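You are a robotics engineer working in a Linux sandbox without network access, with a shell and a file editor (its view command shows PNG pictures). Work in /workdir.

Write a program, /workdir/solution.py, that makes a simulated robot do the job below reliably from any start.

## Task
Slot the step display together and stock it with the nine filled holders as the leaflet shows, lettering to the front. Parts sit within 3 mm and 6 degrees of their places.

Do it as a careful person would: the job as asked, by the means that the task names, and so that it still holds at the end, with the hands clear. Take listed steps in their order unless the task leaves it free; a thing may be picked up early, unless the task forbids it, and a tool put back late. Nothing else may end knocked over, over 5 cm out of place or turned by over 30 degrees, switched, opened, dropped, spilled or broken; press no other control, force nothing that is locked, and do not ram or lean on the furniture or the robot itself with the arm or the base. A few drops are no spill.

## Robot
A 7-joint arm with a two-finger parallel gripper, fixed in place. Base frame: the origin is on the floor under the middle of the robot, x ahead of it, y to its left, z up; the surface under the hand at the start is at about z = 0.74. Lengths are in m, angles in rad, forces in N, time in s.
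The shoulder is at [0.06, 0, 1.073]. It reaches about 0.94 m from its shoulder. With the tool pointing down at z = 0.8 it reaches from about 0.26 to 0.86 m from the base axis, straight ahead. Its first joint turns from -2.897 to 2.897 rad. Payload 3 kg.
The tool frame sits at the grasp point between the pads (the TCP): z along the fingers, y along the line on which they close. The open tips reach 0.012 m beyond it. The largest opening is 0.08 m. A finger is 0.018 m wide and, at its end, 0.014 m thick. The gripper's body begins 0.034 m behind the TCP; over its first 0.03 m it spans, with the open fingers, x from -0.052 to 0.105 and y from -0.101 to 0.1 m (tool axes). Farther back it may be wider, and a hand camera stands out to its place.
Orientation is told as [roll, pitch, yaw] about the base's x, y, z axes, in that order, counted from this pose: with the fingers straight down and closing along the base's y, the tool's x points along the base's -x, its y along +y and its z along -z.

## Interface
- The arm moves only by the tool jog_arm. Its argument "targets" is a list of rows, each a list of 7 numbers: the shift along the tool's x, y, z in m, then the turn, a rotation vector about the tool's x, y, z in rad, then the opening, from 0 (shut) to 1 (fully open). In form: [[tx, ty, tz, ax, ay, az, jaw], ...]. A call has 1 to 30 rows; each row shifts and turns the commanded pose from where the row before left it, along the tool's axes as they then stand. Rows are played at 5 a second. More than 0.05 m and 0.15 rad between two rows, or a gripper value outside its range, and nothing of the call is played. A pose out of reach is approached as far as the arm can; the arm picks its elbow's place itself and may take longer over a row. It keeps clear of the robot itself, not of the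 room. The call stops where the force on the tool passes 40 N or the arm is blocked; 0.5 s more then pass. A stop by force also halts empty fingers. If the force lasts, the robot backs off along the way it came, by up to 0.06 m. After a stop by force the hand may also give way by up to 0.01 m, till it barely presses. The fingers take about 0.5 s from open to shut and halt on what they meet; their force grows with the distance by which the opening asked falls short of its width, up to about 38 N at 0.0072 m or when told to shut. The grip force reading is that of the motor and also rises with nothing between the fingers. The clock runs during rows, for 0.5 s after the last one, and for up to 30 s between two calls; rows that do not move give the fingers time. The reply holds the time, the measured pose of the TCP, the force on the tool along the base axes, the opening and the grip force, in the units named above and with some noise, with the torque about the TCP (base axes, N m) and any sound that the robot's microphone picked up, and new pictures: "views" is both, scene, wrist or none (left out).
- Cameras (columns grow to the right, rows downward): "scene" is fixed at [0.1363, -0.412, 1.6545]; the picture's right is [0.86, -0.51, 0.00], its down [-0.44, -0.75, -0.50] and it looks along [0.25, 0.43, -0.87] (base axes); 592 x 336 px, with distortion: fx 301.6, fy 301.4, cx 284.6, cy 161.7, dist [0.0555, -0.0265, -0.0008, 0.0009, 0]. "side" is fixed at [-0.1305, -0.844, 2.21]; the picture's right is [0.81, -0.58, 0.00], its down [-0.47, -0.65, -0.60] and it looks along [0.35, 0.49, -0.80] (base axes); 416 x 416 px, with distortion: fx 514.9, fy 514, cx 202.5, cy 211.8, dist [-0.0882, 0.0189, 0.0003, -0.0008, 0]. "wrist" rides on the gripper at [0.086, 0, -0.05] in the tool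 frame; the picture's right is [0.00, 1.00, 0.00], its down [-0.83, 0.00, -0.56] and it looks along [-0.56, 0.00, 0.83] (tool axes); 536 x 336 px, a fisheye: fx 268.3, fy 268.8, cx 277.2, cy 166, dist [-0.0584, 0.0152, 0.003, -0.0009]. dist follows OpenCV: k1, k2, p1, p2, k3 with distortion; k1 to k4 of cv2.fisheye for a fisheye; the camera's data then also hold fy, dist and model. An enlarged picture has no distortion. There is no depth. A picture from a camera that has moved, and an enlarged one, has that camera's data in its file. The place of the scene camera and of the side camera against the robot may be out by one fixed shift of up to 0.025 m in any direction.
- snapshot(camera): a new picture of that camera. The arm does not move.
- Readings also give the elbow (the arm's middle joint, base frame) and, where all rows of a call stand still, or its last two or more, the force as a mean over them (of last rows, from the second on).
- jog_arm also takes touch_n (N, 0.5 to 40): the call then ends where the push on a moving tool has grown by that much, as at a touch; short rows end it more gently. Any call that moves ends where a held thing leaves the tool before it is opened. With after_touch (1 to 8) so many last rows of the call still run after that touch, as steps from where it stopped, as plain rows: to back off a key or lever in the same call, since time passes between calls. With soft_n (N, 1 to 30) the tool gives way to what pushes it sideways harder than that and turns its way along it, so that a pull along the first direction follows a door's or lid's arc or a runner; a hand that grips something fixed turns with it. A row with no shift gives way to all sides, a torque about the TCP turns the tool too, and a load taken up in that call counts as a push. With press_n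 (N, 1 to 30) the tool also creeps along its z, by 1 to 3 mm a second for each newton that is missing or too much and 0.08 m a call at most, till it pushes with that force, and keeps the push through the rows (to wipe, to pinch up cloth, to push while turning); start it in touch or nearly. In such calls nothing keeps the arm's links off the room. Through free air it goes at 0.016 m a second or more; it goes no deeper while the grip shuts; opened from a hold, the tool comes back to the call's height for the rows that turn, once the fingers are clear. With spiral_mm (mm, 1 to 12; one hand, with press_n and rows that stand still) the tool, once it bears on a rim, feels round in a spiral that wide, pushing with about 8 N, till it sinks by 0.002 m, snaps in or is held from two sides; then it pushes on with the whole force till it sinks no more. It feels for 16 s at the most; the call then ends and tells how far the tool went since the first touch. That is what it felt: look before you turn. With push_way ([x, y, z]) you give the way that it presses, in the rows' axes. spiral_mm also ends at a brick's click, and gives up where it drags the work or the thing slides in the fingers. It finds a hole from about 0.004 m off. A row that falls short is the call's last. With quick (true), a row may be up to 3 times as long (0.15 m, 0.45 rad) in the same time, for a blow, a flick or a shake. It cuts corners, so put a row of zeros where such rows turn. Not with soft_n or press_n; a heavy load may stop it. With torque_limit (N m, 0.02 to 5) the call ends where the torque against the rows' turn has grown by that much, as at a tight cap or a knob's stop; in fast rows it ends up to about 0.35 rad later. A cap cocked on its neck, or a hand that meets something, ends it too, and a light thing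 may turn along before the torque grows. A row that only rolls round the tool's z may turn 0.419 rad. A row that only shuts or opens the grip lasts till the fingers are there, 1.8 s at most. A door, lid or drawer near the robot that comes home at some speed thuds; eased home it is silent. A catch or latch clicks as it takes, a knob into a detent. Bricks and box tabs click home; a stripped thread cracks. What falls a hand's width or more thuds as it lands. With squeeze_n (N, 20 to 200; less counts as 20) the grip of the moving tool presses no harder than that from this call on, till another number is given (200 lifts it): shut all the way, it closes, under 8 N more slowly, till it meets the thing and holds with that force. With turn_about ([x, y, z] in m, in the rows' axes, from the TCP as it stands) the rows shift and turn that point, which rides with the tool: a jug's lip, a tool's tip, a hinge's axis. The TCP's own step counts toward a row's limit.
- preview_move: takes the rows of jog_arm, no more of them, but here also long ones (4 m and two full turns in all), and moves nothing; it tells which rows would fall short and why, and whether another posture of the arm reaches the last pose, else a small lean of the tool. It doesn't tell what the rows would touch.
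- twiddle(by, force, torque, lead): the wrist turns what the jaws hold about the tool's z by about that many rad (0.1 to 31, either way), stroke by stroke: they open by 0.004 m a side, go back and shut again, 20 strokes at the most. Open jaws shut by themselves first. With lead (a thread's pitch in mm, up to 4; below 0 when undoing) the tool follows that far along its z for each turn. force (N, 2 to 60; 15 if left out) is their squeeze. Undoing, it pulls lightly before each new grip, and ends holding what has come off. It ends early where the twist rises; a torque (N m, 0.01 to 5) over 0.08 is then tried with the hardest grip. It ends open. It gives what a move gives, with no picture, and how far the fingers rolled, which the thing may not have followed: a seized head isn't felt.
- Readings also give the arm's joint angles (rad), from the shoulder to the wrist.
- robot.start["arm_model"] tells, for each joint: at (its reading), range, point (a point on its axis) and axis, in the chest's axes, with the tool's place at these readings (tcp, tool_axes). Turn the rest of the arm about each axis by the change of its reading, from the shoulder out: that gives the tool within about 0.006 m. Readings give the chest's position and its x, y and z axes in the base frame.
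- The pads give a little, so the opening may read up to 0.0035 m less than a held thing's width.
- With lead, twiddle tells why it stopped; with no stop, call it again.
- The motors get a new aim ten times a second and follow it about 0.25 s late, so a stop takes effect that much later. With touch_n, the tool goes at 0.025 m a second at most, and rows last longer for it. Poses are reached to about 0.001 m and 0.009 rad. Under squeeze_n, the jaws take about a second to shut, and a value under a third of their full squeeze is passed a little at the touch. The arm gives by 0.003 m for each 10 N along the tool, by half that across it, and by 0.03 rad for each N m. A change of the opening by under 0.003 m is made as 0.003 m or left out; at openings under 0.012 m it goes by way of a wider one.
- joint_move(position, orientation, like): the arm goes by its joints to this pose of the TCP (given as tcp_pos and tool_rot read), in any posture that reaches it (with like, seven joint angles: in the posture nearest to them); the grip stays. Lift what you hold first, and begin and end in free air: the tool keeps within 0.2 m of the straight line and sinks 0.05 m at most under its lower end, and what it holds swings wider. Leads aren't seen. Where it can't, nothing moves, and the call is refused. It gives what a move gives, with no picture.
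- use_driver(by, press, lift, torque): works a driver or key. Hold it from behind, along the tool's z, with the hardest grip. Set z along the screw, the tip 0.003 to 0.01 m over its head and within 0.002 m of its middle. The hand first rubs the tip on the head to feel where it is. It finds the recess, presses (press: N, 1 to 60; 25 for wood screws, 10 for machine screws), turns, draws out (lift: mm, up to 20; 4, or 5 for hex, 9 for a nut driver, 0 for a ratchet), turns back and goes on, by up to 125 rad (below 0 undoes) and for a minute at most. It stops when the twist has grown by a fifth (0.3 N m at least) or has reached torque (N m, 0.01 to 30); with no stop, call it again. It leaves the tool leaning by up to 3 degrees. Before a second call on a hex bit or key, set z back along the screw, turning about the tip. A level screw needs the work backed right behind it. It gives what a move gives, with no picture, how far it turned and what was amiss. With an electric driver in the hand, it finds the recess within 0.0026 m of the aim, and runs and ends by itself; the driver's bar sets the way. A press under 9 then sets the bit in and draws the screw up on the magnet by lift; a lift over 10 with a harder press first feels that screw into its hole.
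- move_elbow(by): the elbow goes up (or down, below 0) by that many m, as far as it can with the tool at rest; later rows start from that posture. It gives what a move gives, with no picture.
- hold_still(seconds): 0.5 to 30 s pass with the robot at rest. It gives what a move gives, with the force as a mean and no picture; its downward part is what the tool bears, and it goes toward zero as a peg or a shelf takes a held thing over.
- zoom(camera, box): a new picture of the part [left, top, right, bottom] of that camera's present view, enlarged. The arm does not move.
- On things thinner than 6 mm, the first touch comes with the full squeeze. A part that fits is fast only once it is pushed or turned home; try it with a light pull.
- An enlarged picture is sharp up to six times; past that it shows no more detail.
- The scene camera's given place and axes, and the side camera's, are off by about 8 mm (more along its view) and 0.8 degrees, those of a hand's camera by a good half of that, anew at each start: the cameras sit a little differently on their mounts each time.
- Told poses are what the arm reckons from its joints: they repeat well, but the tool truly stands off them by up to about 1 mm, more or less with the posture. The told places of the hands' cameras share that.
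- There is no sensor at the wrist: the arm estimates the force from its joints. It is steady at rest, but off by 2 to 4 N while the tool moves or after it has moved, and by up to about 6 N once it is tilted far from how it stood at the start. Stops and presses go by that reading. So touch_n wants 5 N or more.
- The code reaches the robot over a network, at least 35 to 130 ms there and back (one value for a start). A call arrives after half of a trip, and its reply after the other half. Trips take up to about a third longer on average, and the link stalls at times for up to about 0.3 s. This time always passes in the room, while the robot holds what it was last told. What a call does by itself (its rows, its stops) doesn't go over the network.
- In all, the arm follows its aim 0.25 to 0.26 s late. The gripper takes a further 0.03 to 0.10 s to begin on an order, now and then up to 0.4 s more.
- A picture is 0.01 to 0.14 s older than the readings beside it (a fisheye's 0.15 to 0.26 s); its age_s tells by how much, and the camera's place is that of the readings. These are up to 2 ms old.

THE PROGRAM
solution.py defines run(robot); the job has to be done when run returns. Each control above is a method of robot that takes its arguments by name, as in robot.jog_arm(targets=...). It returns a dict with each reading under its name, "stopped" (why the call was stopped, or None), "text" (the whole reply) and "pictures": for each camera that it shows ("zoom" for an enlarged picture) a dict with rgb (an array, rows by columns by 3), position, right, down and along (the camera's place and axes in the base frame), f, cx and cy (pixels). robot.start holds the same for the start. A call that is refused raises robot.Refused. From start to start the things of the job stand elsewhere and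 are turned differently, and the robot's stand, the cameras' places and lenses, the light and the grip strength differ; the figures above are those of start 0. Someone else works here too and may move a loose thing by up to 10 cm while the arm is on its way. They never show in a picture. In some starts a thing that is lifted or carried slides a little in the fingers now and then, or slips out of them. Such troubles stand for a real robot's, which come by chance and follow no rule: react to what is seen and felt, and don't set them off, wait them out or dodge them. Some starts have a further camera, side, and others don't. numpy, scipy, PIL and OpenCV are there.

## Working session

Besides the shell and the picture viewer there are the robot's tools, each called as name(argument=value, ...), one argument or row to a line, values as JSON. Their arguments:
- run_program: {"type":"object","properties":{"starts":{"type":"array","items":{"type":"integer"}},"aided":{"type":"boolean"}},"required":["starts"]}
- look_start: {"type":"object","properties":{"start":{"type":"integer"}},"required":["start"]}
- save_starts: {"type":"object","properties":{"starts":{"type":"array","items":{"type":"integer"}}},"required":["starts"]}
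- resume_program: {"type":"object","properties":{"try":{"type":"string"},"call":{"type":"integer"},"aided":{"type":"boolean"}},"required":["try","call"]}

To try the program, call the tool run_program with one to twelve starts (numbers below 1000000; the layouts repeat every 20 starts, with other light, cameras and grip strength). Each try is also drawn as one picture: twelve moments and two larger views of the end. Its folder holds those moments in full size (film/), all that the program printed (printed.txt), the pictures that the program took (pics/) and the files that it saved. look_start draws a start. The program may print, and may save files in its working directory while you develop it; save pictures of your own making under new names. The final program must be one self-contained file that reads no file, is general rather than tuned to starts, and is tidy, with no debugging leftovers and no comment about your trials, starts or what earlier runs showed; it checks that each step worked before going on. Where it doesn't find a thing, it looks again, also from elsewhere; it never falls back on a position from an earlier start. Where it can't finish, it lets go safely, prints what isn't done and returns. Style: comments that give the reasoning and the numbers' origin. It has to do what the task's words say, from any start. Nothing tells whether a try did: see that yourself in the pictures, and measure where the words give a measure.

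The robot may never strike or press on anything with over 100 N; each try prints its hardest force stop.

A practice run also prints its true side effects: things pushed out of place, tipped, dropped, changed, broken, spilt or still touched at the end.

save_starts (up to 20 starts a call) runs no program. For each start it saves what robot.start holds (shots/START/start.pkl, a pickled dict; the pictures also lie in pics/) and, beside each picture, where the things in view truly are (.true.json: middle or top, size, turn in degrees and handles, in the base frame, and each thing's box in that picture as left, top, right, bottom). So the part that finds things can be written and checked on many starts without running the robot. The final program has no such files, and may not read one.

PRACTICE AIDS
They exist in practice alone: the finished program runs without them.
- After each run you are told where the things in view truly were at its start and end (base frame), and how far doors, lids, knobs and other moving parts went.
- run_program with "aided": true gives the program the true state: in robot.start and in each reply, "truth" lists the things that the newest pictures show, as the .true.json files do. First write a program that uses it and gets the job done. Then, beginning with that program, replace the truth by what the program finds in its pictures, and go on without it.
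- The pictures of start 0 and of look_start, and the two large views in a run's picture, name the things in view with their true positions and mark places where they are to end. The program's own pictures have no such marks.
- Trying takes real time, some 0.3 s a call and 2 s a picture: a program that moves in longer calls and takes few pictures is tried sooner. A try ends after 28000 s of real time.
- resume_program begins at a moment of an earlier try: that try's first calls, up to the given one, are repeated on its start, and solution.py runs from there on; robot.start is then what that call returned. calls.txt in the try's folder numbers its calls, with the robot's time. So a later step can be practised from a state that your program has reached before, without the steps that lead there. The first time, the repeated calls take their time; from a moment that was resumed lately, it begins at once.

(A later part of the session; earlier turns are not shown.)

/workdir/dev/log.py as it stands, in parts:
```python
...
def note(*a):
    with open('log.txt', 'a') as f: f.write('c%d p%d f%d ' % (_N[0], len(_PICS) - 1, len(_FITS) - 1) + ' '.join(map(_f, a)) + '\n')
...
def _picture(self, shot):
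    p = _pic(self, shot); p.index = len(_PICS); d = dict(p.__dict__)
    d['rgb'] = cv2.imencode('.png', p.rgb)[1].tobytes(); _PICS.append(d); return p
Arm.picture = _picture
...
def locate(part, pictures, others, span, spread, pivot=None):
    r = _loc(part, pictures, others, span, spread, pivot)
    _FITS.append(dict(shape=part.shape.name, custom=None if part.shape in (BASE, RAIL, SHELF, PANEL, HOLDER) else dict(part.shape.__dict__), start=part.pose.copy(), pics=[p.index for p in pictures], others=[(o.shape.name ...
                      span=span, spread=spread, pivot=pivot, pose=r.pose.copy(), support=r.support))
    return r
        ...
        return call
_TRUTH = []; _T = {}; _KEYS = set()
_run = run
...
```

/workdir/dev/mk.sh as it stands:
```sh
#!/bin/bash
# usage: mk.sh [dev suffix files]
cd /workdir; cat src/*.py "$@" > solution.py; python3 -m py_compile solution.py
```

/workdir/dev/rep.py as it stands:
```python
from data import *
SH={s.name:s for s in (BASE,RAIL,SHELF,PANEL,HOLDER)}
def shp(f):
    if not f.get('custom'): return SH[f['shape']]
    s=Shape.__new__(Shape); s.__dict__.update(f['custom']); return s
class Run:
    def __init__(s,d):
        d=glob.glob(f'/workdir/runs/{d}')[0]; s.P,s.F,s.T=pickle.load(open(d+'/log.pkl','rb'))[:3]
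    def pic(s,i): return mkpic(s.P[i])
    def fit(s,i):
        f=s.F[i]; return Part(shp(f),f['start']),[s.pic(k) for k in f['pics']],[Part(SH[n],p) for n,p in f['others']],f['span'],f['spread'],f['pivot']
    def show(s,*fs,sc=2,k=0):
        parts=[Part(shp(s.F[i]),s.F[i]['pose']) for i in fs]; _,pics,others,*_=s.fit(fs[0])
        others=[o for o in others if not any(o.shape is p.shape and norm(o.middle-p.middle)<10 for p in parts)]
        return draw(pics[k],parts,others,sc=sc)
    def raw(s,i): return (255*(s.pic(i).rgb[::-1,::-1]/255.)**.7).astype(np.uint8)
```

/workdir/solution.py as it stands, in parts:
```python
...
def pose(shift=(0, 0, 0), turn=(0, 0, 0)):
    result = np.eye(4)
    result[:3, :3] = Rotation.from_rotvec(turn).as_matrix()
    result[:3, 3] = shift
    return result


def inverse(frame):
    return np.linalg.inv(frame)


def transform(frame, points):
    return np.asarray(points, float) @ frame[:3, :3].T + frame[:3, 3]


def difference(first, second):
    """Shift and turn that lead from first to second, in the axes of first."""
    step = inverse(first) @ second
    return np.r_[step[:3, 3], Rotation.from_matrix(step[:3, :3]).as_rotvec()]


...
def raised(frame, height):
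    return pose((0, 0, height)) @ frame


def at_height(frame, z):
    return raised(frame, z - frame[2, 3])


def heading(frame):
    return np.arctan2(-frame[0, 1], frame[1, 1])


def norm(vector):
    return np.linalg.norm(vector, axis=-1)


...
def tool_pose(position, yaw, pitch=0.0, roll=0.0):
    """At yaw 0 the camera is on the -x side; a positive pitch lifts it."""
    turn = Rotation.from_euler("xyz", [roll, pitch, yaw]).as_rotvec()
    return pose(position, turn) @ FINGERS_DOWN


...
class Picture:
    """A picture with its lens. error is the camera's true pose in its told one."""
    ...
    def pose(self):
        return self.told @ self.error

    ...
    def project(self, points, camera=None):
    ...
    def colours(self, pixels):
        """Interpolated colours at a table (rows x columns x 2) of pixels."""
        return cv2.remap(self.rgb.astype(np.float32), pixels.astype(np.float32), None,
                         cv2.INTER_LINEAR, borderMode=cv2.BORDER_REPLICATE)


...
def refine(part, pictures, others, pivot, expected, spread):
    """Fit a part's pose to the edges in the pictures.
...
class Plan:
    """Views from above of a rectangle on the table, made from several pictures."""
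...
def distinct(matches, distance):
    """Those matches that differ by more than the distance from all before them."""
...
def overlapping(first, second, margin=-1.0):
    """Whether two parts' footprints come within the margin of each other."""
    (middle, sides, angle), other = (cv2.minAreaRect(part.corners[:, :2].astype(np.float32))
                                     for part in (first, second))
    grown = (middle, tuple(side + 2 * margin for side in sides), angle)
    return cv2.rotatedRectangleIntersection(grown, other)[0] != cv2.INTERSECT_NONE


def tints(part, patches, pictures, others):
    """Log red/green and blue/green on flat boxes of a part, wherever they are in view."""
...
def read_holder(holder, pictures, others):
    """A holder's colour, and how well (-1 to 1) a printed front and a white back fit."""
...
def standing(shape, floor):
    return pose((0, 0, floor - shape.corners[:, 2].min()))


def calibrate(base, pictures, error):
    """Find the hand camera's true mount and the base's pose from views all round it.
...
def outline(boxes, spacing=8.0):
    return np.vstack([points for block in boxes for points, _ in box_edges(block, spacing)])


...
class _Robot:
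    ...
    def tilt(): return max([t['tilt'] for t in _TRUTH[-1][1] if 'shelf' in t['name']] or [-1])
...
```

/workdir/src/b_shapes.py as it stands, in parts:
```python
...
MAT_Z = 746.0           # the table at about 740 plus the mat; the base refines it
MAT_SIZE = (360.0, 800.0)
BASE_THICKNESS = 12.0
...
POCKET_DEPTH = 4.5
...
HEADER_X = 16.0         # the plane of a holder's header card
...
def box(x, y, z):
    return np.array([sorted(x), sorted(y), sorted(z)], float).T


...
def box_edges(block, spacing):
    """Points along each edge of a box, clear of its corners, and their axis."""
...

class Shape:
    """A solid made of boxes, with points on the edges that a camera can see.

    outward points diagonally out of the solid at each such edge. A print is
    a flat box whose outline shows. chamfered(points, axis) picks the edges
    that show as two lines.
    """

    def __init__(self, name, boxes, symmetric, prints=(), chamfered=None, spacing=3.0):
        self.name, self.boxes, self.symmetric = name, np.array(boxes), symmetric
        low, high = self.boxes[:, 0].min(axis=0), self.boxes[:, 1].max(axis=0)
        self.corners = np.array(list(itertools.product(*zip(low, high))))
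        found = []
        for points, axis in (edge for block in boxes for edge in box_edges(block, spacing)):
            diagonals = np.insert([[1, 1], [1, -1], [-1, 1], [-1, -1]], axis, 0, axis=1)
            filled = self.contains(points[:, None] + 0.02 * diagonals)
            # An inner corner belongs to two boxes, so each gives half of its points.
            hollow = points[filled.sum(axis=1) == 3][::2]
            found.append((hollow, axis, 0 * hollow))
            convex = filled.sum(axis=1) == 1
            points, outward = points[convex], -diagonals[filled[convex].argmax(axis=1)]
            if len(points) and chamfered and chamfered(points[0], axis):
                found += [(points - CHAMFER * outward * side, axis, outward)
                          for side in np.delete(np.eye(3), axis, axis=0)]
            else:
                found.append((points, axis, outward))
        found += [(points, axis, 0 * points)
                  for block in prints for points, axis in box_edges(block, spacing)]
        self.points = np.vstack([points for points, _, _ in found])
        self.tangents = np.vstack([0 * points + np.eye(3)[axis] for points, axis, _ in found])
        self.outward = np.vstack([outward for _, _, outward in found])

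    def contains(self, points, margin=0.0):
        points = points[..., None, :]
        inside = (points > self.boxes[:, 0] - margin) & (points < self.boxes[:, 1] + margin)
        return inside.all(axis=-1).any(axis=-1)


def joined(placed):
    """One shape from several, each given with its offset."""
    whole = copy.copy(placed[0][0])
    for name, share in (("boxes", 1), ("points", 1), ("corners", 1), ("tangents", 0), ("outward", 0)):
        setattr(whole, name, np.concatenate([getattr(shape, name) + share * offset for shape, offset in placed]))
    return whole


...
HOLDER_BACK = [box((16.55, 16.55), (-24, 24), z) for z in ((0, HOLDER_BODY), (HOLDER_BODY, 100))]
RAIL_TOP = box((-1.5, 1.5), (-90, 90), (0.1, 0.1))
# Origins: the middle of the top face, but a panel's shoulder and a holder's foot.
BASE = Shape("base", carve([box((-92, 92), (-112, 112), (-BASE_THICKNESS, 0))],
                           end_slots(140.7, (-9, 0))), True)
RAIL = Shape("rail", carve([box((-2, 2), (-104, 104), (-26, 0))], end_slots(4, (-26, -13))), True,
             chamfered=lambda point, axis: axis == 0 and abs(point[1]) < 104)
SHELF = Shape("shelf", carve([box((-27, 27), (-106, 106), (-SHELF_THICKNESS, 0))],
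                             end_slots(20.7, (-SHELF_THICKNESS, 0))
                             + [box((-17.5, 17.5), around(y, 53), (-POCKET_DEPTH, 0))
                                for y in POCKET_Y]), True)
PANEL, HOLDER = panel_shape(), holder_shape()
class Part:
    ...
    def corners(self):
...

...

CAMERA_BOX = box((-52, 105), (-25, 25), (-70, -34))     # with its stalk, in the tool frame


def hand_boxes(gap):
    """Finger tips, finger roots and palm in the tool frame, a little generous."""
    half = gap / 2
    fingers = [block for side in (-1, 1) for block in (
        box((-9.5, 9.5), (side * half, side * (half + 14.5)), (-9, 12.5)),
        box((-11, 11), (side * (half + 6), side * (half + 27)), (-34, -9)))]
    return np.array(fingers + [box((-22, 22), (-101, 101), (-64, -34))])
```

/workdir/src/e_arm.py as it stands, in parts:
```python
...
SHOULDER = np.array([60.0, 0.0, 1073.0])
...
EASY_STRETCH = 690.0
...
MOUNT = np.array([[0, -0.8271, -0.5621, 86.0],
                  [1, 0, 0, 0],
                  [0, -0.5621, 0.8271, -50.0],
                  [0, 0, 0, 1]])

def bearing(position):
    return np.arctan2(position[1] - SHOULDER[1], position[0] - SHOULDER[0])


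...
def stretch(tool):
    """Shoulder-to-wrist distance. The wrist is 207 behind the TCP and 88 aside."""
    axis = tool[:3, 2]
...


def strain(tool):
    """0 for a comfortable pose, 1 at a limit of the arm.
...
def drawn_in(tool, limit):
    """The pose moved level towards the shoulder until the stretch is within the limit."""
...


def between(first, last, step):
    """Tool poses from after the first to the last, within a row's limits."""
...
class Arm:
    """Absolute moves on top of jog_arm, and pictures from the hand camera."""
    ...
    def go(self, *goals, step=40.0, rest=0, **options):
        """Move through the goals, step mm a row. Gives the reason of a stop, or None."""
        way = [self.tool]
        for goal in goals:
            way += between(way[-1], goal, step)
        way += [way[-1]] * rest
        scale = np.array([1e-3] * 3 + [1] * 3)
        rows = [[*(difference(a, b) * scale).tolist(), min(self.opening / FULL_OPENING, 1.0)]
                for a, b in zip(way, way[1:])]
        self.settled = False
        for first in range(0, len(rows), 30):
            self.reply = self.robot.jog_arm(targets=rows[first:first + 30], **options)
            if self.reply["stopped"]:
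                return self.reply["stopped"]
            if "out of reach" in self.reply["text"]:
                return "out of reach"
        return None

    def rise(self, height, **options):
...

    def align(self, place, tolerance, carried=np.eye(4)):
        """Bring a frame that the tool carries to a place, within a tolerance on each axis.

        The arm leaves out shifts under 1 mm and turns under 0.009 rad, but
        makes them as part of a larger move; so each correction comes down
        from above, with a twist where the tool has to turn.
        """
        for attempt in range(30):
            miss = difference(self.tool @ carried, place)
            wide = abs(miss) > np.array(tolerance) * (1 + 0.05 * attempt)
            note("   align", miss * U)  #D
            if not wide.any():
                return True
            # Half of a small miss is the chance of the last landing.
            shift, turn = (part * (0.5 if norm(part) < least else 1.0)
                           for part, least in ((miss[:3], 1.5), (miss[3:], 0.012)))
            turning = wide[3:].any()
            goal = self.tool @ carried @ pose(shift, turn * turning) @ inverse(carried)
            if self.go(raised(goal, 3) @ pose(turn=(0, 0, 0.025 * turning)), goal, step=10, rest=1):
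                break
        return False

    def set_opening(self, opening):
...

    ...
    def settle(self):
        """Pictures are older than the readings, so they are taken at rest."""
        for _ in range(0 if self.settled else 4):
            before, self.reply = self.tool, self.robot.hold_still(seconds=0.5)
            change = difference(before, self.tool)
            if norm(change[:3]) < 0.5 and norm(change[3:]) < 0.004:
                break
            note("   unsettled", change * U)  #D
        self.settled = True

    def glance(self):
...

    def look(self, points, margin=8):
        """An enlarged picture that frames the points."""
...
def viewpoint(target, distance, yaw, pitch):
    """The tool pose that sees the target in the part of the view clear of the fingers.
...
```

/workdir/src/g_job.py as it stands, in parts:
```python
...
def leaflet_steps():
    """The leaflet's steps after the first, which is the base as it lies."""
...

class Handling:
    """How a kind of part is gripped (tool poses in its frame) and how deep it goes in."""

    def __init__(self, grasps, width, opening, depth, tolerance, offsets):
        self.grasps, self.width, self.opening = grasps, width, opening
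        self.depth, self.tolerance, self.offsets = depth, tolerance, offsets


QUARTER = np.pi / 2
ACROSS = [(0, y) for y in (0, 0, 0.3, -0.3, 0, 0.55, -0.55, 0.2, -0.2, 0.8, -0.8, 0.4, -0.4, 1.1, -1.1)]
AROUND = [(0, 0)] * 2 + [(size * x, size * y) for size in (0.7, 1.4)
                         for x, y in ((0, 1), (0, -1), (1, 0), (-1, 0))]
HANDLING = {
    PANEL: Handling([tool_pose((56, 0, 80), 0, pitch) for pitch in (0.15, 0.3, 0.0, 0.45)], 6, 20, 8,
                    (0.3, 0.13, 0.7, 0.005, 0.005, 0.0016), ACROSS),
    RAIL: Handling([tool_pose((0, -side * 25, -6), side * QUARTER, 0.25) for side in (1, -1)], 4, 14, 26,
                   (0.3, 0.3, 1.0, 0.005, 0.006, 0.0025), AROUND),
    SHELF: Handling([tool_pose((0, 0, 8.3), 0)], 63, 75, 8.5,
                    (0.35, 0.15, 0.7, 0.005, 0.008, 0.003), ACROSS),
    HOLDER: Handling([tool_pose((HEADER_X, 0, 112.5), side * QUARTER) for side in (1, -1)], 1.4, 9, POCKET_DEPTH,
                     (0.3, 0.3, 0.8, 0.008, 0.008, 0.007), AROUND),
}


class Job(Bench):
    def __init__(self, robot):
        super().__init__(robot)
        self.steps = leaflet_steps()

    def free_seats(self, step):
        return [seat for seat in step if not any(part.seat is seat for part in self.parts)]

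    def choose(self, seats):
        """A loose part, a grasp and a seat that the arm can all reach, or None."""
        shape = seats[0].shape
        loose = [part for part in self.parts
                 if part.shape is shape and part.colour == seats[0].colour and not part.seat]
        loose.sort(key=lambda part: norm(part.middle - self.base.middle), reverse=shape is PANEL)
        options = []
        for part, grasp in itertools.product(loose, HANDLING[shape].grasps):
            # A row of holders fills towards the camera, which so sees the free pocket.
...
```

```bash
cd /workdir && python3 - <<'E'
p='src/b_shapes.py'; s=open(p).read()
s=s.replace('''class Shape:
''','''def outline(boxes):
    return np.vstack([points for block in boxes for points, _ in box_edges(block, 8.0)])


def inside(points, boxes, margin=0.0):
    points = points[..., None, :]
    return ((points > boxes[:, 0] - margin) & (points < boxes[:, 1] + margin)).all(axis=-1).any(axis=-1)


class Shape:
''')
s=s.replace("self.contains(points[:, None] + 0.02 * diagonals)","inside(points[:, None] + 0.02 * diagonals, self.boxes)")
i=s.index("\n    def contains(self"); j=s.index("\n\ndef joined")
s=s[:i]+s[j:]
s=s.replace('''CAMERA_BOX = box((-52, 105), (-25, 25), (-70, -34))     # with its stalk, in the tool frame


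def hand_boxes(gap):
    """Finger tips, finger roots and palm in the tool frame, a little generous."""
''','''# In the tool frame: the hand camera with its stalk, and the wrist.
BEHIND_LENS = [box((-52, 105), (-25, 25), (-110, -34)), box((-60, 60), (-60, 60), (-220, -100))]


def hand_boxes(gap):
    """Finger tips, finger roots and palm in the tool frame."""
''')
s=s.replace("box((-9.5, 9.5), (side * half, side * (half + 14.5)), (-9, 12.5))","box((-9, 9), (side * half, side * (half + 14)), (-9, 12))").replace("(-64, -34))])","(-100, -34))])")
s=s.replace("RAIL_TOP = box((-1.5, 1.5), (-90, 90), (0.1, 0.1))\n","RAIL_TOP = box((-1.5, 1.5), (-90, 90), (0.1, 0.1))\n")
open(p,'w').write(s)

p='src/e_arm.py'; s=open(p).read()
s=s.replace('''            goal = self.tool @ carried @ pose(shift, turn * turning) @ inverse(carried)
            if self.go(raised(goal, 3) @ pose(turn=(0, 0, 0.025 * turning)), goal, step=10, rest=1):
                break
        return False
''','''            goal = self.tool @ carried @ pose(shift, turn * turning)
            detour = raised(goal @ pose((-4 * turning, 0, 0), (0, 0, 0.025 * turning)), 3)
            self.go(detour @ inverse(carried), goal @ inverse(carried), step=10, rest=1)
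        raise Setback("the arm doesn't come to rest on its aim")
''').replace('''            if not wide.any():
                return True''','''            if not wide.any():
                return''')
s=s.replace('''        from above, with a twist where the tool has to turn.''','''        from above, and where the tool has to turn, with a twist and from
        the front, where a shelf has room for that.''')
s=s.replace('''        """Move through the goals, step mm a row. Gives the reason of a stop, or None."""''','''        """Move through the goals, step mm a row. Tells whether it ended at an expected touch."""''')
s=s.replace('''            if self.reply["stopped"]:
                return self.reply["stopped"]
            if "out of reach" in self.reply["text"]:
                return "out of reach"
        return None
''','''            stop = self.reply["stopped"]
            if stop and "as much as was asked" in stop:
                return True
            if stop or "out of reach" in self.reply["text"]:
                raise Setback(stop.split(";")[0] if stop else "a pose is out of reach")
        return False
''')
s=s.replace('''def bearing(position):''','''class Setback(Exception):
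    """A step didn't work; it can be tried again after a fresh look."""


def bearing(position):''')
s=s.replace("if norm(change[:3]) < 0.5 and","if norm(change[:3]) < 0.7 and")
open(p,'w').write(s)
E
cat > src/f_bench.py <<'E'
# ------------------------------------------------------------------- bench

HALF_TURN = pose(turn=(0, 0, np.pi))
KIT = {SHELF: 3, RAIL: 3, HOLDER: 9, PANEL: 2}     # the easiest to spot first
# From close by, a true fit has a support of 0.65 or more, and a chance one
# 0.5 at the most. From far off, thin edges blur and a true fit may have less.
SEEN, GLIMPSED = 0.56, 0.44
RESTING = (5, 5, 0.5, 0.004, 0.004, 0.1)     # spread of a part that stands level
TOUCH_N = 7.0           # the force reading wanders by up to 4 N


def ring(middle, radius):
    angles = np.arange(12) * np.pi / 6
    return middle + radius * np.c_[np.cos(angles), np.sin(angles), 0 * angles]


def best(fits):
    return max(fits, key=lambda fit: fit.support)


def hand_fits(tool, opening, parts, margin=4.0):
    """Whether the hand keeps clear of the parts."""
    boxes = np.array([*hand_boxes(opening), *BEHIND_LENS])
    edges = transform(tool, outline(boxes))
    return not any(inside(transform(inverse(part.pose), edges), part.shape.boxes, margin).any()
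                   or inside(transform(inverse(tool) @ part.pose, outline(part.shape.boxes)), boxes, margin).any()
                   for part in parts if norm(part.middle - tool[:3, 3]) < 280)


class Bench:
    """What is on the mat, and how to look at it and move over it."""

    def __init__(self, robot):
        self.robot, self.arm = robot, Arm(robot)
        self.mat, self.base, self.parts = None, None, []
        self.held, self.grip = None, None       # a part, and its pose in the tool frame

    @property
    def floor(self):
        return self.base.pose[2, 3] - BASE_THICKNESS if self.base else MAT_Z

    @property
    def seated(self):
        return [part for part in self.parts if part.seat]

    @property
    def loose(self):
        return [part for part in self.parts if not part.seat and part is not self.base]

    def without(self, *parts):
        return [other for other in self.parts if other not in parts]

    def clear_height(self, tool, margin=20.0):
        """The lowest TCP height at which hand and load pass over all that is there."""
        points = outline([*hand_boxes(max(self.arm.opening, self.arm.gap)), *BEHIND_LENS])
        if self.held:
            points = np.vstack([points, transform(self.grip, self.held.shape.points[::3])])
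        points = transform(tool, points)
        lack = self.floor - points[:, 2].min()
        for part in self.without(self.held):
            hull = cv2.convexHull(part.corners[:, :2].astype(np.float32))
            near = points[norm(points[:, :2] - part.middle[:2]) < 150 + margin]
            over = [z for x, y, z in near if cv2.pointPolygonTest(hull, (x, y), True) > -margin]
            lack = max(lack, part.corners[:, 2].max() - min(over, default=np.inf))
        return tool[2, 3] + lack + margin

    def travel(self, goal):
        """Up, across and down as far as is clear, pausing at the corners so that they aren't cut."""
        start, goal = self.arm.tool, at_height(goal, max(goal[2, 3], self.clear_height(goal)))
        limit = max(stretch(start), stretch(goal), EASY_STRETCH)
        height = max(self.clear_height(drawn_in(tool, limit)) for tool in [start, *between(start, goal, 20)])
        up, over = (at_height(tool, max(height, tool[2, 3])) for tool in (start, goal))
        limit = max(stretch(up), stretch(over), EASY_STRETCH)
        self.arm.go(up, up, *(drawn_in(tool, limit) for tool in between(up, over, 36)), over, goal)

    def lower(self, goal):
        """Down among the parts, slowly enough to stop at a touch."""
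        if self.arm.go(goal, step=5, touch_n=TOUCH_N):
            raise Setback("something is in the way")

    def view(self, target, radius, distance, yaw, pitch):
        tool = viewpoint(target, distance, yaw, pitch)
        if tool is not None:
            self.travel(tool)
        return self.arm.look(ring(target, radius))

    def find_mat(self):
        """Roughly from the first pictures or from a sweep, then from right above it."""
        mat = find_mat([Picture(shot, np.eye(4)) for shot in self.robot.start["pictures"].values()])
        sweep = [SHOULDER * (1, 1, 0) + (480 * np.cos(angle), 480 * np.sin(angle), MAT_Z)
                 for angle in (0.4, -0.5, 1.3, -1.4, 2.2, -2.2)]
        while mat is not None or sweep:
            target = sweep.pop(0) if mat is None else mat[:3, 3]
            self.travel(viewpoint(target, 470, bearing(target) if mat is None else heading(mat), 0.35))
            guess, mat = mat, find_mat([self.arm.glance()])
            if guess is not None and mat is not None:
                self.mat = mat
                return
        raise Setback("the mat with the parts isn't in sight")

    def overview(self, retry):
        """Steep and slanting pictures of the whole mat; on a retry, from other places."""
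        rows, distance = ((240, 0, -240), 430) if retry < 2 else ((300, 100, -100, -300), 350)
        yaw = heading(self.mat) + (0, 0.3, -0.3)[retry % 3]
        return [self.view(transform(self.mat, (0, y, 10)), 210, distance, yaw, pitch)
                for index, y in enumerate(rows) for pitch in (0.0, 0.5)[::(-1) ** index]]

    def find_base(self, pictures):
        """Find the bare base and calibrate the hand camera on it."""
        fits = []
        for picture in pictures:
            matches = Plan([picture], self.mat, MAT_SIZE, 4.0).matches(BASE, standing(BASE, MAT_Z))
            fits += [locate(match, [picture], [], (8, 8, 14, 0, 0, 0.03), (20, 20, 20, 0.01, 0.01, 0.05))
                     for match in itertools.islice(distinct(matches, 20), 3) if match.support > 0.28]
        if not fits:
            raise Setback("the base isn't in sight")
        found = best(fits).pose
        yaw = heading(found) + np.pi * (found[:3, 0] @ self.mat[:3, 0] < 0)
        base = Part(BASE, pose(found[:3, 3], (0, 0, yaw)))
        middle = base.pose[:3, 3]
        # Opposite yaws reveal the camera's shift, differing distances its tilt.
        views = [self.view(middle, 135, distance, bearing(middle) + yaw, pitch)
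                 for yaw, pitch, distance in ((-1.57, 0, 360), (-1.57, 0.55, 300), (0, 0, 240),
                                              (1.57, 0.55, 300), (1.57, 0, 360), (3.1, 0.4, 330))]
        if not calibrate(base, views, self.arm.camera_error):
            raise Setback("the base isn't seen clearly")
        self.base, self.parts = base, [base]

    def fit_display(self, members, pictures, span, spread, pivot=None):
        """The base's pose as these members of the display show it."""
        whole = joined([(part.shape, part.seat.pose[:3, 3] if part.seat else np.zeros(3)) for part in members])
        return locate(Part(whole, self.base.pose), pictures, self.without(*members), span, spread, pivot)

    def follow_display(self, pictures):
        """The base lies loose on the mat: see whether it has been moved, and where to."""
        members = [self.base] + [part for part in self.seated if part.shape in (PANEL, SHELF)]
        before = copy.copy(self.base)
        for reach in (8, 110, 20, 8):
            found = self.fit_display(members, pictures, (reach, reach, 0, 0, 0, reach / 200), RESTING)
            self.base.pose = pose((*found.pose[:2, 3], before.pose[2, 3]), (0, 0, heading(found.pose)))
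            note("  display", reach, found.support, difference(before.pose, found.pose) * U)  #D
            if reach == 8 and found.support > GLIMPSED:
                break
        # A small change may as well be the arm's own error in this posture.
        if found.support < GLIMPSED or norm(self.base.corners - before.corners).max() < 2:
            self.base.pose = before.pose
        for part in self.seated:
            part.pose = self.base.pose @ part.seat.pose
        return found.support > GLIMPSED

    def identify(self, match, pictures):
        """Fit a match in full, the right way round, and name its colour."""
        def fit(start):
            return locate(Part(match.shape, start), pictures, self.parts, (3, 3, 0, 0, 0, 0.04), RESTING)

        if match.shape is HOLDER:
            ways = [fit(match.pose), fit(match.pose @ HALF_TURN)]
            for way in ways:
                way.colour, agreement = read_holder(way, pictures, self.parts)
                way.support += 0.15 * (agreement - 0.5)
            return best(ways)
        backwards = match.shape.symmetric and match.pose[:3, 0] @ self.base.pose[:3, 0] < 0
        part = fit(match.pose @ HALF_TURN if backwards else match.pose)
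        part.colour = "plain"
        if part.shape is RAIL and tints(part, [RAIL_TOP], pictures, self.parts)[:, 0].sum() < 0:
            part.colour = "green"
        return part

    def survey(self, pictures):
        """Find all the loose parts afresh: first those that are plain to see, then the rest."""
        self.parts = self.without(*self.loose)
        plan = Plan(pictures, self.mat, np.add(MAT_SIZE, 160), 2.0)
        doubtful = []
        for shape in KIT:
            if not self.missing(shape):
                continue
            # The shelves come laid on battens.
            matches = plan.matches(shape, standing(shape, self.floor + 8 * (shape is SHELF)))
            for match in itertools.islice(distinct(filter(self.vacant, matches), 8), self.missing(shape) + 12):
                part = self.identify(match, pictures)
                note("  found", shape.name, part.colour, match.support, part.support, difference(self.base.pose, part.pose))  #D
                (self.parts if part.support > SEEN else doubtful).append(part)
                if not self.missing(shape):
                    break
        for part in sorted(doubtful, key=lambda part: -part.support):
            if part.support > GLIMPSED and self.missing(part.shape) and self.vacant(part):
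                self.parts.append(part)

    def missing(self, shape):
        return KIT[shape] - sum(part.shape is shape for part in self.parts)

    def vacant(self, match):
        return not any(overlapping(match, part) for part in self.parts)

    def face_lettering_forward(self, board):
        """Turn the name board's frame so that its front is the lettered face."""
        spots = np.stack(np.meshgrid([-2.0], np.arange(-80, 80, 0.5), np.arange(-20, -5, 1.0)), axis=-1)[:, 0]
        faces = []
        for way in (board.pose, board.pose @ HALF_TURN):
            picture = self.view(board.middle, 80, 160, heading(way), -0.15)
            red = np.log(picture.colours(picture.project(transform(way, spots)))[..., 0] + 10)
            # Letters make the face alternate from light to dark along its length.
            contrast = (gaussian_filter1d(red, 1, axis=0) - gaussian_filter1d(red, 12, axis=0)).std()
            faces.append(Part(RAIL, way, contrast))
            note(" lettering", contrast)  #D
            if contrast > 10:
                break
        board.pose = best(faces).pose


E
python3 - <<'E'
p='/workdir/src/g_job.py'; s=open(p).read()
s=s[:s.index("class Handling")]
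s+='''class Handling:
    """How a kind of part is gripped and put in.

    grasps are tool poses in its frame, width is what the fingers close on
    and opening what they let go to. It goes in by depth, aimed within the
    tolerance, and at each of the offsets in turn where it doesn't go.
    """

    def __init__(self, grasps, width, opening, depth, tolerance, offsets):
        self.grasps, self.width, self.opening = grasps, width, opening
        self.depth, self.tolerance, self.offsets = depth, tolerance, offsets


QUARTER = np.pi / 2
ACROSS = [(0, y) for y in (0, 0, 0.3, -0.3, 0, 0.55, -0.55, 0.2, -0.2, 0.8, -0.8)]
AROUND = [(0, 0)] * 2 + [(size * x, size * y) for size in (0.7, 1.4)
                         for x, y in ((0, 1), (0, -1), (1, 0), (-1, 0))]
HANDLING = {
    PANEL: Handling([tool_pose((56, 0, 80), 0, pitch) for pitch in (0.15, 0.3, 0.0, 0.45)], 6, 20, 8,
                    (0.4, 0.13, 1.0, 0.005, 0.005, 0.0016), ACROSS),
    RAIL: Handling([tool_pose((0, -side * 25, -6), side * QUARTER, 0.25) for side in (1, -1)], 4, 14, 26,
                   (0.3, 0.3, 1.0, 0.005, 0.006, 0.003), AROUND),
    SHELF: Handling([tool_pose((0, 0, 7.3), 0)], 63, 75, 8.5,
                    (0.35, 0.15, 1.0, 0.005, 0.008, 0.003), ACROSS),
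    HOLDER: Handling([tool_pose((HEADER_X, 0, 112.5), side * QUARTER) for side in (1, -1)], 1, 9, POCKET_DEPTH,
                     (0.3, 0.3, 1.0, 0.008, 0.008, 0.007), AROUND),
}
RACK_DEPTH = 14.0       # the racks that the panels and rails come in are lower than this


class Job(Bench):
    def __init__(self, robot):
        super().__init__(robot)
        self.steps = leaflet_steps()
        self.origin = None      # where the held part was taken from

    def free_seats(self):
        """For each of the leaflet's unfinished steps, the seats still to fill."""
        filled = [part.seat for part in self.seated]
        return [seats for step in self.steps if (seats := [seat for seat in step if seat not in filled])]

    def grasps(self, part, place, obstacles=()):
        """The ways to take a part and bring it to a place, easiest first."""
        handling = HANDLING[part.shape]

        def effort(grasp):
            return max(strain(raised(frame @ grasp, lift)) for frame in (part.pose, place) for lift in (0, 60))

        return [grasp for grasp in sorted(handling.grasps, key=effort) if effort(grasp) < 1
                and hand_fits(part.pose @ grasp, handling.opening, [*self.without(part), *obstacles], 2)]

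    def choose(self, seats):
        """A loose part for one of the seats, its grasp and that seat."""
        shape = seats[0].shape
        parts = [part for part in self.loose if part.shape is shape and part.colour == seats[0].colour]
        # The nearest go first and so make room; but the right slot is the
        # easier to reach, so it gets the panel that is harder to.
        parts.sort(key=lambda part: norm(part.middle - self.base.middle), reverse=shape is PANEL)
        parts.sort(key=lambda part: not overlapping(part, self.base))
        for part in parts:
            for grasp in self.grasps(part, self.base.pose @ seats[0].pose):
                # A row of holders fills towards the camera, which so sees the free pocket.
                return part, grasp, seats[-1 if shape is HOLDER and (grasp @ MOUNT)[1, 3] < 0 else 0]
        raise Setback(f"no part for the {seats[0].name} is in sight and in reach")

    def pick(self, part, grasp):
        arm, handling = self.arm, HANDLING[part.shape]
        arm.opening = max(handling.opening, 14)
        clear = part.shape.corners[:, 2].max() - grasp[2, 3] + 20
        above = raised(part.pose @ grasp, clear + 10)
        self.travel(above)
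        self.lower(above)
        picture = arm.look(part.corners)
        found = locate(part, [picture], self.parts, (6, 6, 0, 0, 0, 0.08), RESTING)
        note(" pick", found.support, difference(part.pose, found.pose) * U)  #D
        if found.support < SEEN:
            raise Setback(f"the {part.shape.name} isn't where it was seen")
        part.pose = found.pose
        if part.shape is HOLDER and read_holder(part, [picture], self.parts)[0] != part.colour:
            note("!! colour", part.colour, read_holder(part, [picture], self.parts))  #D
        arm.align(raised(part.pose @ grasp, clear), (0.8, 0.5, 2, 0.01, 0.01, 0.007))
        arm.rise((part.pose @ grasp - arm.tool)[2, 3], step=4, touch_n=TOUCH_N)
        note(" down", difference(arm.tool, part.pose @ grasp) * U, arm.reply["force"])  #D
        if (arm.tool - part.pose @ grasp)[2, 3] > 2:
            raise Setback(f"the fingers don't get round the {part.shape.name}")
        arm.set_opening(0)
        note(" shut", arm.gap, arm.reply["finger_force"], arm.reply["force"])  #D
        self.held, self.grip, self.origin = part, inverse(arm.tool) @ part.pose, part.pose
        try:
            self.measure_grip(arm.look(part.corners, margin=25))
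        except Setback:
            self.let_go()
            raise
        arm.rise(RACK_DEPTH + 6, step=8)

    def holding(self):
        return self.held is not None and self.arm.gap > 0.4 * HANDLING[self.held.shape].width

    def measure_grip(self, picture):
        """See where the held part is: it may have slid or swung between the pads."""
        shape, tool, others = self.held.shape, picture.tool, self.without(self.held)
        if not self.holding():
            raise Setback(f"the {shape.name} isn't between the fingers")

        def fit(start):
            return refine(Part(shape, start), [picture], others, tool, start, (0.4, 0.5, 0.4, 0.005, 0.01, 0.004))

        found = unmoved = fit(tool @ self.grip)
        for swing in (0, 0.15, -0.15, 0.3, -0.3, 0.45, -0.45, 0.6, -0.6):
            rough = locate(Part(shape, tool @ pose(turn=(0, swing, 0)) @ self.grip), [picture], others,
                           (14, 0, 14, 0, 0.08, 0), (6, 0.5, 6, 0.005, 0.1, 0.004), tool)
            # Along the line of sight one edge is easily taken for the next.
            sight = rough.middle - picture.pose[:3, 3]
            other = best(fit(pose(shift * sight / norm(sight)) @ rough.pose) for shift in range(-6, 7, 2))
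            if other.support > found.support + 0.02:
                found = other
            if found is unmoved and found.support > 0.68:
                break
        note("  grip", found.support, difference(tool, found.pose @ inverse(self.grip)) * U, self.arm.gap, "" if found is unmoved else "MOVED")  #D
        if found.support < SEEN:
            raise Setback(f"the {shape.name} isn't held as it should be")
        self.held.pose, self.grip = found.pose, inverse(tool) @ found.pose

    def measure_seat(self, seat, picture):
        """The seat's pose, from the parts that it is cut into.

        Seat and held part are measured in one picture, so that the errors of
        the arm and of the camera's mount cancel.
        """
        if seat.shape is HOLDER:
            members = [part for part in self.seated if part.shape is SHELF and part.seat.pose[0, 3] == seat.pose[0, 3]]
        else:
            members = [part for part in self.seated if part.shape is PANEL and seat.shape is not PANEL]
            members += [self.base] * (seat.shape is not SHELF)
        found = self.fit_display(members, [picture], (3, 3, 0, 0, 0, 0), (1, 1, 0.3, 0.002, 0.002, 0.003),
                                 self.base.pose @ seat.pose)
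        note("  seat", found.support, difference(self.base.pose @ seat.pose, found.pose @ seat.pose) * U)  #D
        if found.support < GLIMPSED:
            raise Setback(f"the place of the {seat.name} isn't seen clearly")
        return found.pose @ seat.pose

    def look_at_load(self, points):
        """A picture of the held part and the points; it updates the grip."""
        load = transform(self.arm.tool @ self.grip, self.held.shape.corners)
        picture = self.arm.look(np.vstack([load, points]), margin=40)
        self.measure_grip(picture)
        return picture

    def sink(self, place, depth, offset):
        """One try at lowering the held part into a place. Tells whether it got there."""
        arm = self.arm
        arm.align(place @ pose((*offset, depth + 2.5)), HANDLING[self.held.shape].tolerance, self.grip)
        arm.rise((place - arm.tool @ self.grip)[2, 3] - 0.7, step=1.5, touch_n=TOUCH_N)
        note(" sink", offset, difference(place, arm.tool @ self.grip) * U, arm.reply["force"])  #D
        if (arm.tool @ self.grip - place)[2, 3] < 2.5:
            # Caught at one end, a part would have given way in the fingers.
            self.look_at_load(place[None, :3, 3])
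            proud = transform(inverse(place), self.held.corners) - self.held.shape.corners
            note("  proud", proud[:, 2].min(), proud[:, 2].max())  #D
            if proud[:, 2].max() < min(0.45 * depth + 0.5, 4):
                return True
        arm.rise((place - arm.tool @ self.grip)[2, 3] + depth + 6, step=6)
        return False

    def let_go(self):
        part, self.held = self.held, None
        # Fingers that have shut on nothing may be in a pocket, so they rise first.
        if self.arm.gap > 0.4:
            self.arm.set_opening(self.arm.gap + HANDLING[part.shape].opening - HANDLING[part.shape].width)
        self.arm.rise(45, step=15)
        return part

    def set_down(self, place):
        """Stand the held part on the mat, or back in its rack."""
        try:
            self.travel(raised(place, RACK_DEPTH + 10) @ inverse(self.grip))
            self.look_at_load(place[None, :3, 3])
            self.lower(raised(place, RACK_DEPTH + 10) @ inverse(self.grip))
            down = any(self.sink(place, RACK_DEPTH, offset) for offset in HANDLING[self.held.shape].offsets)
        except Setback:
            down = False
        if not down and self.holding():
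            self.arm.go(at_height(self.arm.tool, self.floor + 14), step=3, touch_n=TOUCH_N)
        self.let_go().pose = place

    def insert(self, seat):
        handling, nominal = HANDLING[seat.shape], self.grip
        # A panel would hide its own slot, so it is held beside it for the
        # picture. A shelf keeps off the next step, which is 1 behind it.
        hover = pose((-8 * (seat.shape is SHELF), -0.15 * seat.pose[1, 3] * (seat.shape is PANEL), handling.depth + 10))
        self.travel(self.base.pose @ seat.pose @ hover @ inverse(self.grip))
        before = self.base.pose @ inverse(self.grip)
        if not self.follow_display([self.look_at_load(self.base.corners)]):
            raise Setback("the display isn't where it was")
        place = self.base.pose @ seat.pose
        if norm(difference(nominal, self.grip)[3:]) > 0.25:
            raise Setback(f"the {seat.shape.name} has swung in the fingers")
        if abs(difference(before, self.base.pose @ inverse(self.grip))).max() > 2:
            self.travel(place @ hover @ inverse(self.grip))
        for offset in handling.offsets:
            self.lower(place @ hover @ inverse(self.grip))
            place = self.measure_seat(seat, self.look_at_load(transform(place, seat.shape.corners)))
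            if self.sink(place, handling.depth, offset):
                break
        else:
            raise Setback(f"the {seat.name} doesn't go in")
        part = self.let_go()
        part.pose, part.seat = self.base.pose @ seat.pose, seat
        self.check_seated(part, [self.arm.look(part.corners)], place)

    def check_seated(self, part, pictures, place):
        """A part that is out of its seat counts as loose again."""
        found = locate(Part(part.shape, place), pictures, self.without(part), (3, 3, 5, 0, 0, 0), (2, 2, 2, 0.02, 0.02, 0.02))
        miss = difference(place, found.pose)
        note(" placed", found.support, miss * U)  #D
        if found.support < GLIMPSED or norm(miss[:3]) > 3 or norm(miss[3:]) > 0.07:
            note("!! not seated")  #D

    def make_way(self):
        """Move the holders that the hand couldn't get at once the display is stocked."""
        stock = [Part(HOLDER, self.base.pose @ seat.pose) for seats in self.free_seats() for seat in seats]
        for part in self.loose:
            if part.shape is not HOLDER or self.grasps(part, part.pose, stock):
                continue
            note("== make way")  #D
            shifts = sorted(itertools.product(range(-120, 121, 15), repeat=2), key=norm)
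            for x, y in shifts:
                spot = Part(HOLDER, pose(part.pose[:3, 3], (0, 0, heading(self.base.pose))) @ pose((x, y, 0)))
                on_mat = (abs(transform(inverse(self.mat), spot.corners)[:, :2]) < np.divide(MAT_SIZE, 2) - 10).all()
                if ((on_mat or not (x or y)) and not any(overlapping(spot, other, 8) for other in self.without(part))
                        and any(hand_fits(spot.pose @ grasp, 14, stock) for grasp in HANDLING[HOLDER].grasps)
                        and (grasps := self.grasps(part, spot.pose))):
                    self.pick(part, grasps[0])
                    self.set_down(spot.pose)
                    break

    def inspect(self):
        """Check from two sides that the holders still stand in their pockets."""
        target = transform(self.base.pose, (0, 0, 110))
        pictures = [self.view(target, 130, 260, heading(self.base.pose) + yaw, 0.1) for yaw in (0.9, -0.9)]
        self.follow_display(pictures)
        for part in self.seated:
            if part.shape is HOLDER:
                self.check_seated(part, pictures, part.pose)

    def take_stock(self, retry):
        if self.mat is None:
            self.find_mat()
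        pictures = self.overview(retry)
        if self.base is None or not (self.follow_display(pictures) or self.seated):
            self.find_base(pictures)
        self.survey(pictures)

    def build(self):
        while steps := self.free_seats():
            if steps[0][0].shape is HOLDER:
                self.make_way()
            for board in self.loose:
                if board.colour == steps[0][0].colour == "green":
                    self.face_lettering_forward(board)
            part, grasp, seat = self.choose(steps[0])
            note("==", seat.name, self.arm.reply["time_s"])  #D
            self.pick(part, grasp)
            self.insert(seat)
        self.inspect()

    def free_hand(self):
        """After a setback: put back what is still held, and draw back."""
        if self.holding():
            self.set_down(self.origin)
        self.held = None
        self.travel(self.arm.tool)

    def work(self):
        retry, most = 0, 0
        while retry < 6:
            try:
                if retry:
                    self.free_hand()
                self.take_stock(retry)
                self.build()
                return
            except Setback as reason:
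                print("Setback:", reason)
                note("!! SETBACK", reason)  #D
                self.arm.glance()  #D
                retry, most = (1, len(self.seated)) if len(self.seated) > most else (retry + 1, most)
                if retry > 2: return  #D
        self.free_hand()


def run(robot):
    job = Job(robot)
    job.work()
    undone = [seat.name for seats in job.free_seats() for seat in seats]
    print("Not done: " + ", ".join(undone[:1]) if undone else "Done.")


'''
open(p,'w').write(s)
E
cd /workdir; sed -i 's/r.F/r.F/' dev/rep.py; python3 - <<'E'
p='/workdir/dev/log.py'; s=open(p).read()
s=s.replace("custom=None if part.shape in (BASE, RAIL, SHELF, PANEL, HOLDER) else dict(part.shape.__dict__)","custom=None if part.shape in (BASE, RAIL, SHELF, PANEL, HOLDER) else dict(part.shape.__dict__)")
s=s.replace("    d['rgb'] = cv2.imencode","    d['parts'] = [(o.shape.name, o.pose.copy(), o.colour, o.seat.name if o.seat else None) for o in _JOB[0].parts] if _JOB else []; d['mat'] = _JOB[0].mat if _JOB else None\n    d['rgb'] = cv2.imencode")
s=s.replace("_TRUTH = []; ","_JOB = []; _ji = Job.__init__\ndef _init(self, robot): _ji(self, robot); _JOB.append(self)\nJob.__init__ = _init\n_TRUTH = []; ")
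open(p,'w').write(s)
E
dev/mk.sh dev/log.py; cat > dev/fake.py <<'E'
# crude offline check for name errors
import subprocess,sys,ast,builtins
src=open('/workdir/solution.py').read(); t=ast.parse(src)
names={n.id for n in ast.walk(t) if isinstance(n,ast.Name) and isinstance(n.ctx,ast.Load)}
defs={n.id for n in ast.walk(t) if isinstance(n,ast.Name) and not isinstance(n.ctx,ast.Load)}|{n.name for n in ast.walk(t) if isinstance(n,(ast.FunctionDef,ast.ClassDef,ast.ExceptHandler))}|{n.arg for n in ast.walk(t) if isinstance(n,ast.arg)}|{(a.asname or a.name) for n in ast.walk(t) if isinstance(n,(ast.Import,ast.ImportFrom)) for a in n.names}
print('undefined',names-defs-set(dir(builtins)))
attrs={n.attr for n in ast.walk(t) if isinstance(n,ast.Attribute)}
print('unused',{d for d in defs-names-attrs if d and not d.startswith('_')})
E
python3 dev/fake.py
```

```text
undefined set()
unused set()
```

run_program(
  starts=[103,116,1205,52307],
)

```text
start 103: the program ran to its end; ended at 927 s after 581 calls; force stops 0; side effects: none; picture: runs/016_start103/film.png
truly, at the start (base frame, m): stepped side panel middle [0.627, 0.296, 0.797], turned 180.0 degrees; stepped side panel middle [0.672, 0.296, 0.797], turned 180.0 degrees; name board middle [0.392, 0.034, 0.759], turned -90.0 degrees; pocket shelf middle [0.4, 0.302, 0.758], turned -90.0 degrees; filled gift holder middle [0.527, -0.228, 0.804], turned -92.0 degrees; filled gift holder middle [0.427, -0.146, 0.804], turned -85.0 degrees; filled gift holder middle [0.627, -0.31, 0.804], turned -78.0 degrees; notched rail middle [0.428, 0.034, 0.759], turned -90.0 degrees; pocket shelf middle [0.48, 0.302, 0.758], turned -90.0 degrees; filled gift holder middle [0.444, -0.311, 0.804], turned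 140.0 degrees; filled gift holder middle [0.62, -0.14, 0.804], turned 78.0 degrees; filled gift holder middle [0.442, -0.211, 0.804], turned -91.0 degrees; notched rail middle [0.464, 0.034, 0.759], turned -90.0 degrees; pocket shelf middle [0.56, 0.302, 0.758], turned -90.0 degrees; filled gift holder middle [0.527, -0.31, 0.804], turned -100.0 degrees; filled gift holder middle [0.627, -0.228, 0.804], turned -93.0 degrees
truly, at the end (base frame, m): stepped side panel middle [0.594, 0.127, 0.801], turned -90.0 degrees; stepped side panel middle [0.594, -0.059, 0.801], turned -90.0 degrees; name board middle [0.519, 0.034, 0.775], turned -90.0 degrees; pocket shelf middle [0.538, 0.035, 0.792], turned -90.0 degrees; filled gift holder middle [0.538, 0.035, 0.85], turned -90.0 degrees; filled gift holder middle [0.538, 0.093, 0.85], turned -90.0 degrees; filled gift holder middle [0.539, -0.023, 0.85], turned -90.0 degrees; notched rail middle [0.631, 0.034, 0.831], turned -90.0 degrees; pocket shelf middle [0.594, 0.035, 0.82], turned -90.0 degrees; filled gift holder middle [0.595, 0.034, 0.878], turned -90.0 degrees; filled gift holder middle [0.595, -0.023, 0.878], turned -90.0 degrees; filled gift holder middle [0.594, 0.093, 0.878], turned -90.0 degrees; notched rail middle [0.575, 0.034, 0.803], turned -90.0 degrees; pocket shelf middle [0.65, 0.034, 0.848], turned -90.0 degrees; filled gift holder middle [0.65, -0.024, 0.906], turned -90.0 degrees; filled gift holder middle [0.65, 0.034, 0.906], turned -90.0 degrees
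Setback: no part for the front rail is in sight and in reach
Setback: no part for the back rail is in sight and in reach
Done.

start 116: the program ran to its end; ended at 312 s after 179 calls; force stops 0; side effects: none; picture: runs/016_start116/film.png
truly, at the start (base frame, m): stepped side panel middle [0.677, 0.396, 0.797], turned 180.0 degrees; stepped side panel middle [0.722, 0.396, 0.797], turned 180.0 degrees; name board middle [0.442, 0.134, 0.759], turned -90.0 degrees; pocket shelf middle [0.45, 0.402, 0.758], turned -90.0 degrees; filled gift holder middle [0.577, -0.128, 0.804], turned -92.0 degrees; filled gift holder middle [0.48, -0.028, 0.804], turned 38.0 degrees; filled gift holder middle [0.677, -0.21, 0.804], turned -78.0 degrees; notched rail middle [0.478, 0.134, 0.759], turned -90.0 degrees; pocket shelf middle [0.53, 0.402, 0.758], turned -90.0 degrees; filled gift holder middle [0.494, -0.201, 0.804], turned -176.0 degrees; filled gift holder middle [0.677, -0.046, 0.804], turned -89.0 degrees; filled gift holder middle [0.477, -0.128, 0.804], turned -82.0 degrees; notched rail middle [0.514, 0.134, 0.759], turned -90.0 degrees; pocket shelf middle [0.61, 0.402, 0.758], turned -90.0 degrees; filled gift holder middle [0.577, -0.21, 0.804], turned -100.0 degrees; filled gift holder middle [0.677, -0.128, 0.804], turned -93.0 degrees
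truly, at the end (base frame, m): stepped side panel middle [0.644, 0.227, 0.801], turned -90.0 degrees; stepped side panel middle [0.644, 0.041, 0.801], turned -90.0 degrees; name board middle [0.442, 0.134, 0.759], turned -90.0 degrees; pocket shelf middle [0.45, 0.402, 0.758], turned -90.0 degrees; filled gift holder middle [0.577, -0.128, 0.804], turned -92.0 degrees; filled gift holder middle [0.48, -0.028, 0.804], turned 38.0 degrees; filled gift holder middle [0.677, -0.21, 0.804], turned -78.0 degrees; notched rail middle [0.478, 0.134, 0.759], turned -90.0 degrees; pocket shelf middle [0.53, 0.402, 0.758], turned -90.0 degrees; filled gift holder middle [0.494, -0.201, 0.804], turned -176.0 degrees; filled gift holder middle [0.677, -0.046, 0.804], turned -89.0 degrees; filled gift holder middle [0.477, -0.128, 0.804], turned -82.0 degrees; notched rail middle [0.514, 0.134, 0.759], turned -90.0 degrees; pocket shelf middle [0.61, 0.402, 0.758], turned -90.0 degrees; filled gift holder middle [0.577, -0.21, 0.804], turned -100.0 degrees; filled gift holder middle [0.677, -0.128, 0.804], turned -93.0 degrees
Setback: no part for the front rail is in sight and in reach
Setback: no part for the front rail is in sight and in reach
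Setback: no part for the front rail is in sight and in reach
Not done: front rail

start 1205: the program ran to its end; ended at 306 s after 173 calls; force stops 0; side effects: none; picture: runs/016_start1205/film.png
truly, at the start (base frame, m): stepped side panel middle [0.305, 0.723, 0.797], turned -135.0 degrees; stepped side panel middle [0.337, 0.755, 0.797], turned -135.0 degrees; name board middle [0.324, 0.372, 0.759], turned -45.0 degrees; pocket shelf middle [0.14, 0.567, 0.758], turned -45.0 degrees; filled gift holder middle [0.605, 0.282, 0.804], turned -47.0 degrees; filled gift holder middle [0.476, 0.27, 0.804], turned -40.0 degrees; filled gift holder middle [0.733, 0.295, 0.804], turned -33.0 degrees; notched rail middle [0.349, 0.397, 0.759], turned -45.0 degrees; pocket shelf middle [0.197, 0.624, 0.758], turned -45.0 degrees; filled gift holder middle [0.592, 0.154, 0.804], turned -51.0 degrees; filled gift holder middle [0.617, 0.411, 0.804], turned -44.0 degrees; filled gift holder middle [0.534, 0.212, 0.804], turned -37.0 degrees; notched rail middle [0.375, 0.423, 0.759], turned -45.0 degrees; pocket shelf middle [0.253, 0.68, 0.758], turned -45.0 degrees; filled gift holder middle [0.68, 0.216, 0.804], turned 66.0 degrees; filled gift holder middle [0.675, 0.353, 0.804], turned -48.0 degrees
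truly, at the end (base frame, m): stepped side panel middle [0.401, 0.58, 0.801], turned -45.0 degrees; stepped side panel middle [0.533, 0.449, 0.801], turned -45.0 degrees; name board middle [0.324, 0.372, 0.759], turned -45.0 degrees; pocket shelf middle [0.14, 0.567, 0.758], turned -45.0 degrees; filled gift holder middle [0.605, 0.282, 0.804], turned -47.0 degrees; filled gift holder middle [0.476, 0.27, 0.804], turned -40.0 degrees; filled gift holder middle [0.733, 0.295, 0.804], turned -33.0 degrees; notched rail middle [0.349, 0.397, 0.759], turned -45.0 degrees; pocket shelf middle [0.197, 0.624, 0.758], turned -45.0 degrees; filled gift holder middle [0.592, 0.154, 0.804], turned -51.0 degrees; filled gift holder middle [0.617, 0.411, 0.804], turned -44.0 degrees; filled gift holder middle [0.534, 0.212, 0.804], turned -37.0 degrees; notched rail middle [0.375, 0.423, 0.759], turned -45.0 degrees; pocket shelf middle [0.253, 0.68, 0.758], turned -45.0 degrees; filled gift holder middle [0.68, 0.216, 0.804], turned 66.0 degrees; filled gift holder middle [0.675, 0.353, 0.804], turned -48.0 degrees
Setback: no part for the front rail is in sight and in reach
Setback: no part for the front rail is in sight and in reach
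Setback: no part for the front rail is in sight and in reach
Not done: front rail

start 52307: the program ran to its end; ended at 341 s after 175 calls; force stops 0; side effects: none; picture: runs/016_start52307/film.png
truly, at the start (base frame, m): stepped side panel middle [0.163, 0.723, 0.797], turned -135.0 degrees; stepped side panel middle [0.195, 0.755, 0.797], turned -135.0 degrees; name board middle [0.182, 0.372, 0.759], turned -45.0 degrees; pocket shelf middle [-0.001, 0.567, 0.758], turned -45.0 degrees; filled gift holder middle [0.477, 0.295, 0.804], turned 38.0 degrees; filled gift holder middle [0.335, 0.27, 0.804], turned -40.0 degrees; filled gift holder middle [0.609, 0.295, 0.804], turned -77.0 degrees; notched rail middle [0.208, 0.397, 0.759], turned -45.0 degrees; pocket shelf middle [0.055, 0.624, 0.758], turned -45.0 degrees; filled gift holder middle [0.435, 0.143, 0.804], turned 157.0 degrees; filled gift holder middle [0.476, 0.411, 0.804], turned -44.0 degrees; filled gift holder middle [0.393, 0.212, 0.804], turned -37.0 degrees; notched rail middle [0.233, 0.423, 0.759], turned -45.0 degrees; pocket shelf middle [0.112, 0.68, 0.758], turned -45.0 degrees; filled gift holder middle [0.521, 0.224, 0.804], turned -55.0 degrees; filled gift holder middle [0.534, 0.353, 0.804], turned -48.0 degrees
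truly, at the end (base frame, m): stepped side panel middle [0.26, 0.581, 0.801], turned -45.0 degrees; stepped side panel middle [0.391, 0.449, 0.801], turned -45.0 degrees; name board middle [0.182, 0.372, 0.759], turned -45.0 degrees; pocket shelf middle [-0.001, 0.567, 0.758], turned -45.0 degrees; filled gift holder middle [0.477, 0.295, 0.804], turned 38.0 degrees; filled gift holder middle [0.335, 0.27, 0.804], turned -40.0 degrees; filled gift holder middle [0.609, 0.295, 0.804], turned -77.0 degrees; notched rail middle [0.208, 0.397, 0.759], turned -45.0 degrees; pocket shelf middle [0.055, 0.624, 0.758], turned -45.0 degrees; filled gift holder middle [0.435, 0.143, 0.804], turned 157.0 degrees; filled gift holder middle [0.476, 0.411, 0.804], turned -44.0 degrees; filled gift holder middle [0.393, 0.212, 0.804], turned -37.0 degrees; notched rail middle [0.233, 0.423, 0.759], turned -45.0 degrees; pocket shelf middle [0.112, 0.68, 0.758], turned -45.0 degrees; filled gift holder middle [0.521, 0.224, 0.804], turned -55.0 degrees; filled gift holder middle [0.534, 0.353, 0.804], turned -48.0 degrees
Setback: no part for the front rail is in sight and in reach
Setback: no part for the front rail is in sight and in reach
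Setback: no part for the front rail is in sight and in reach
Not done: front rail
```

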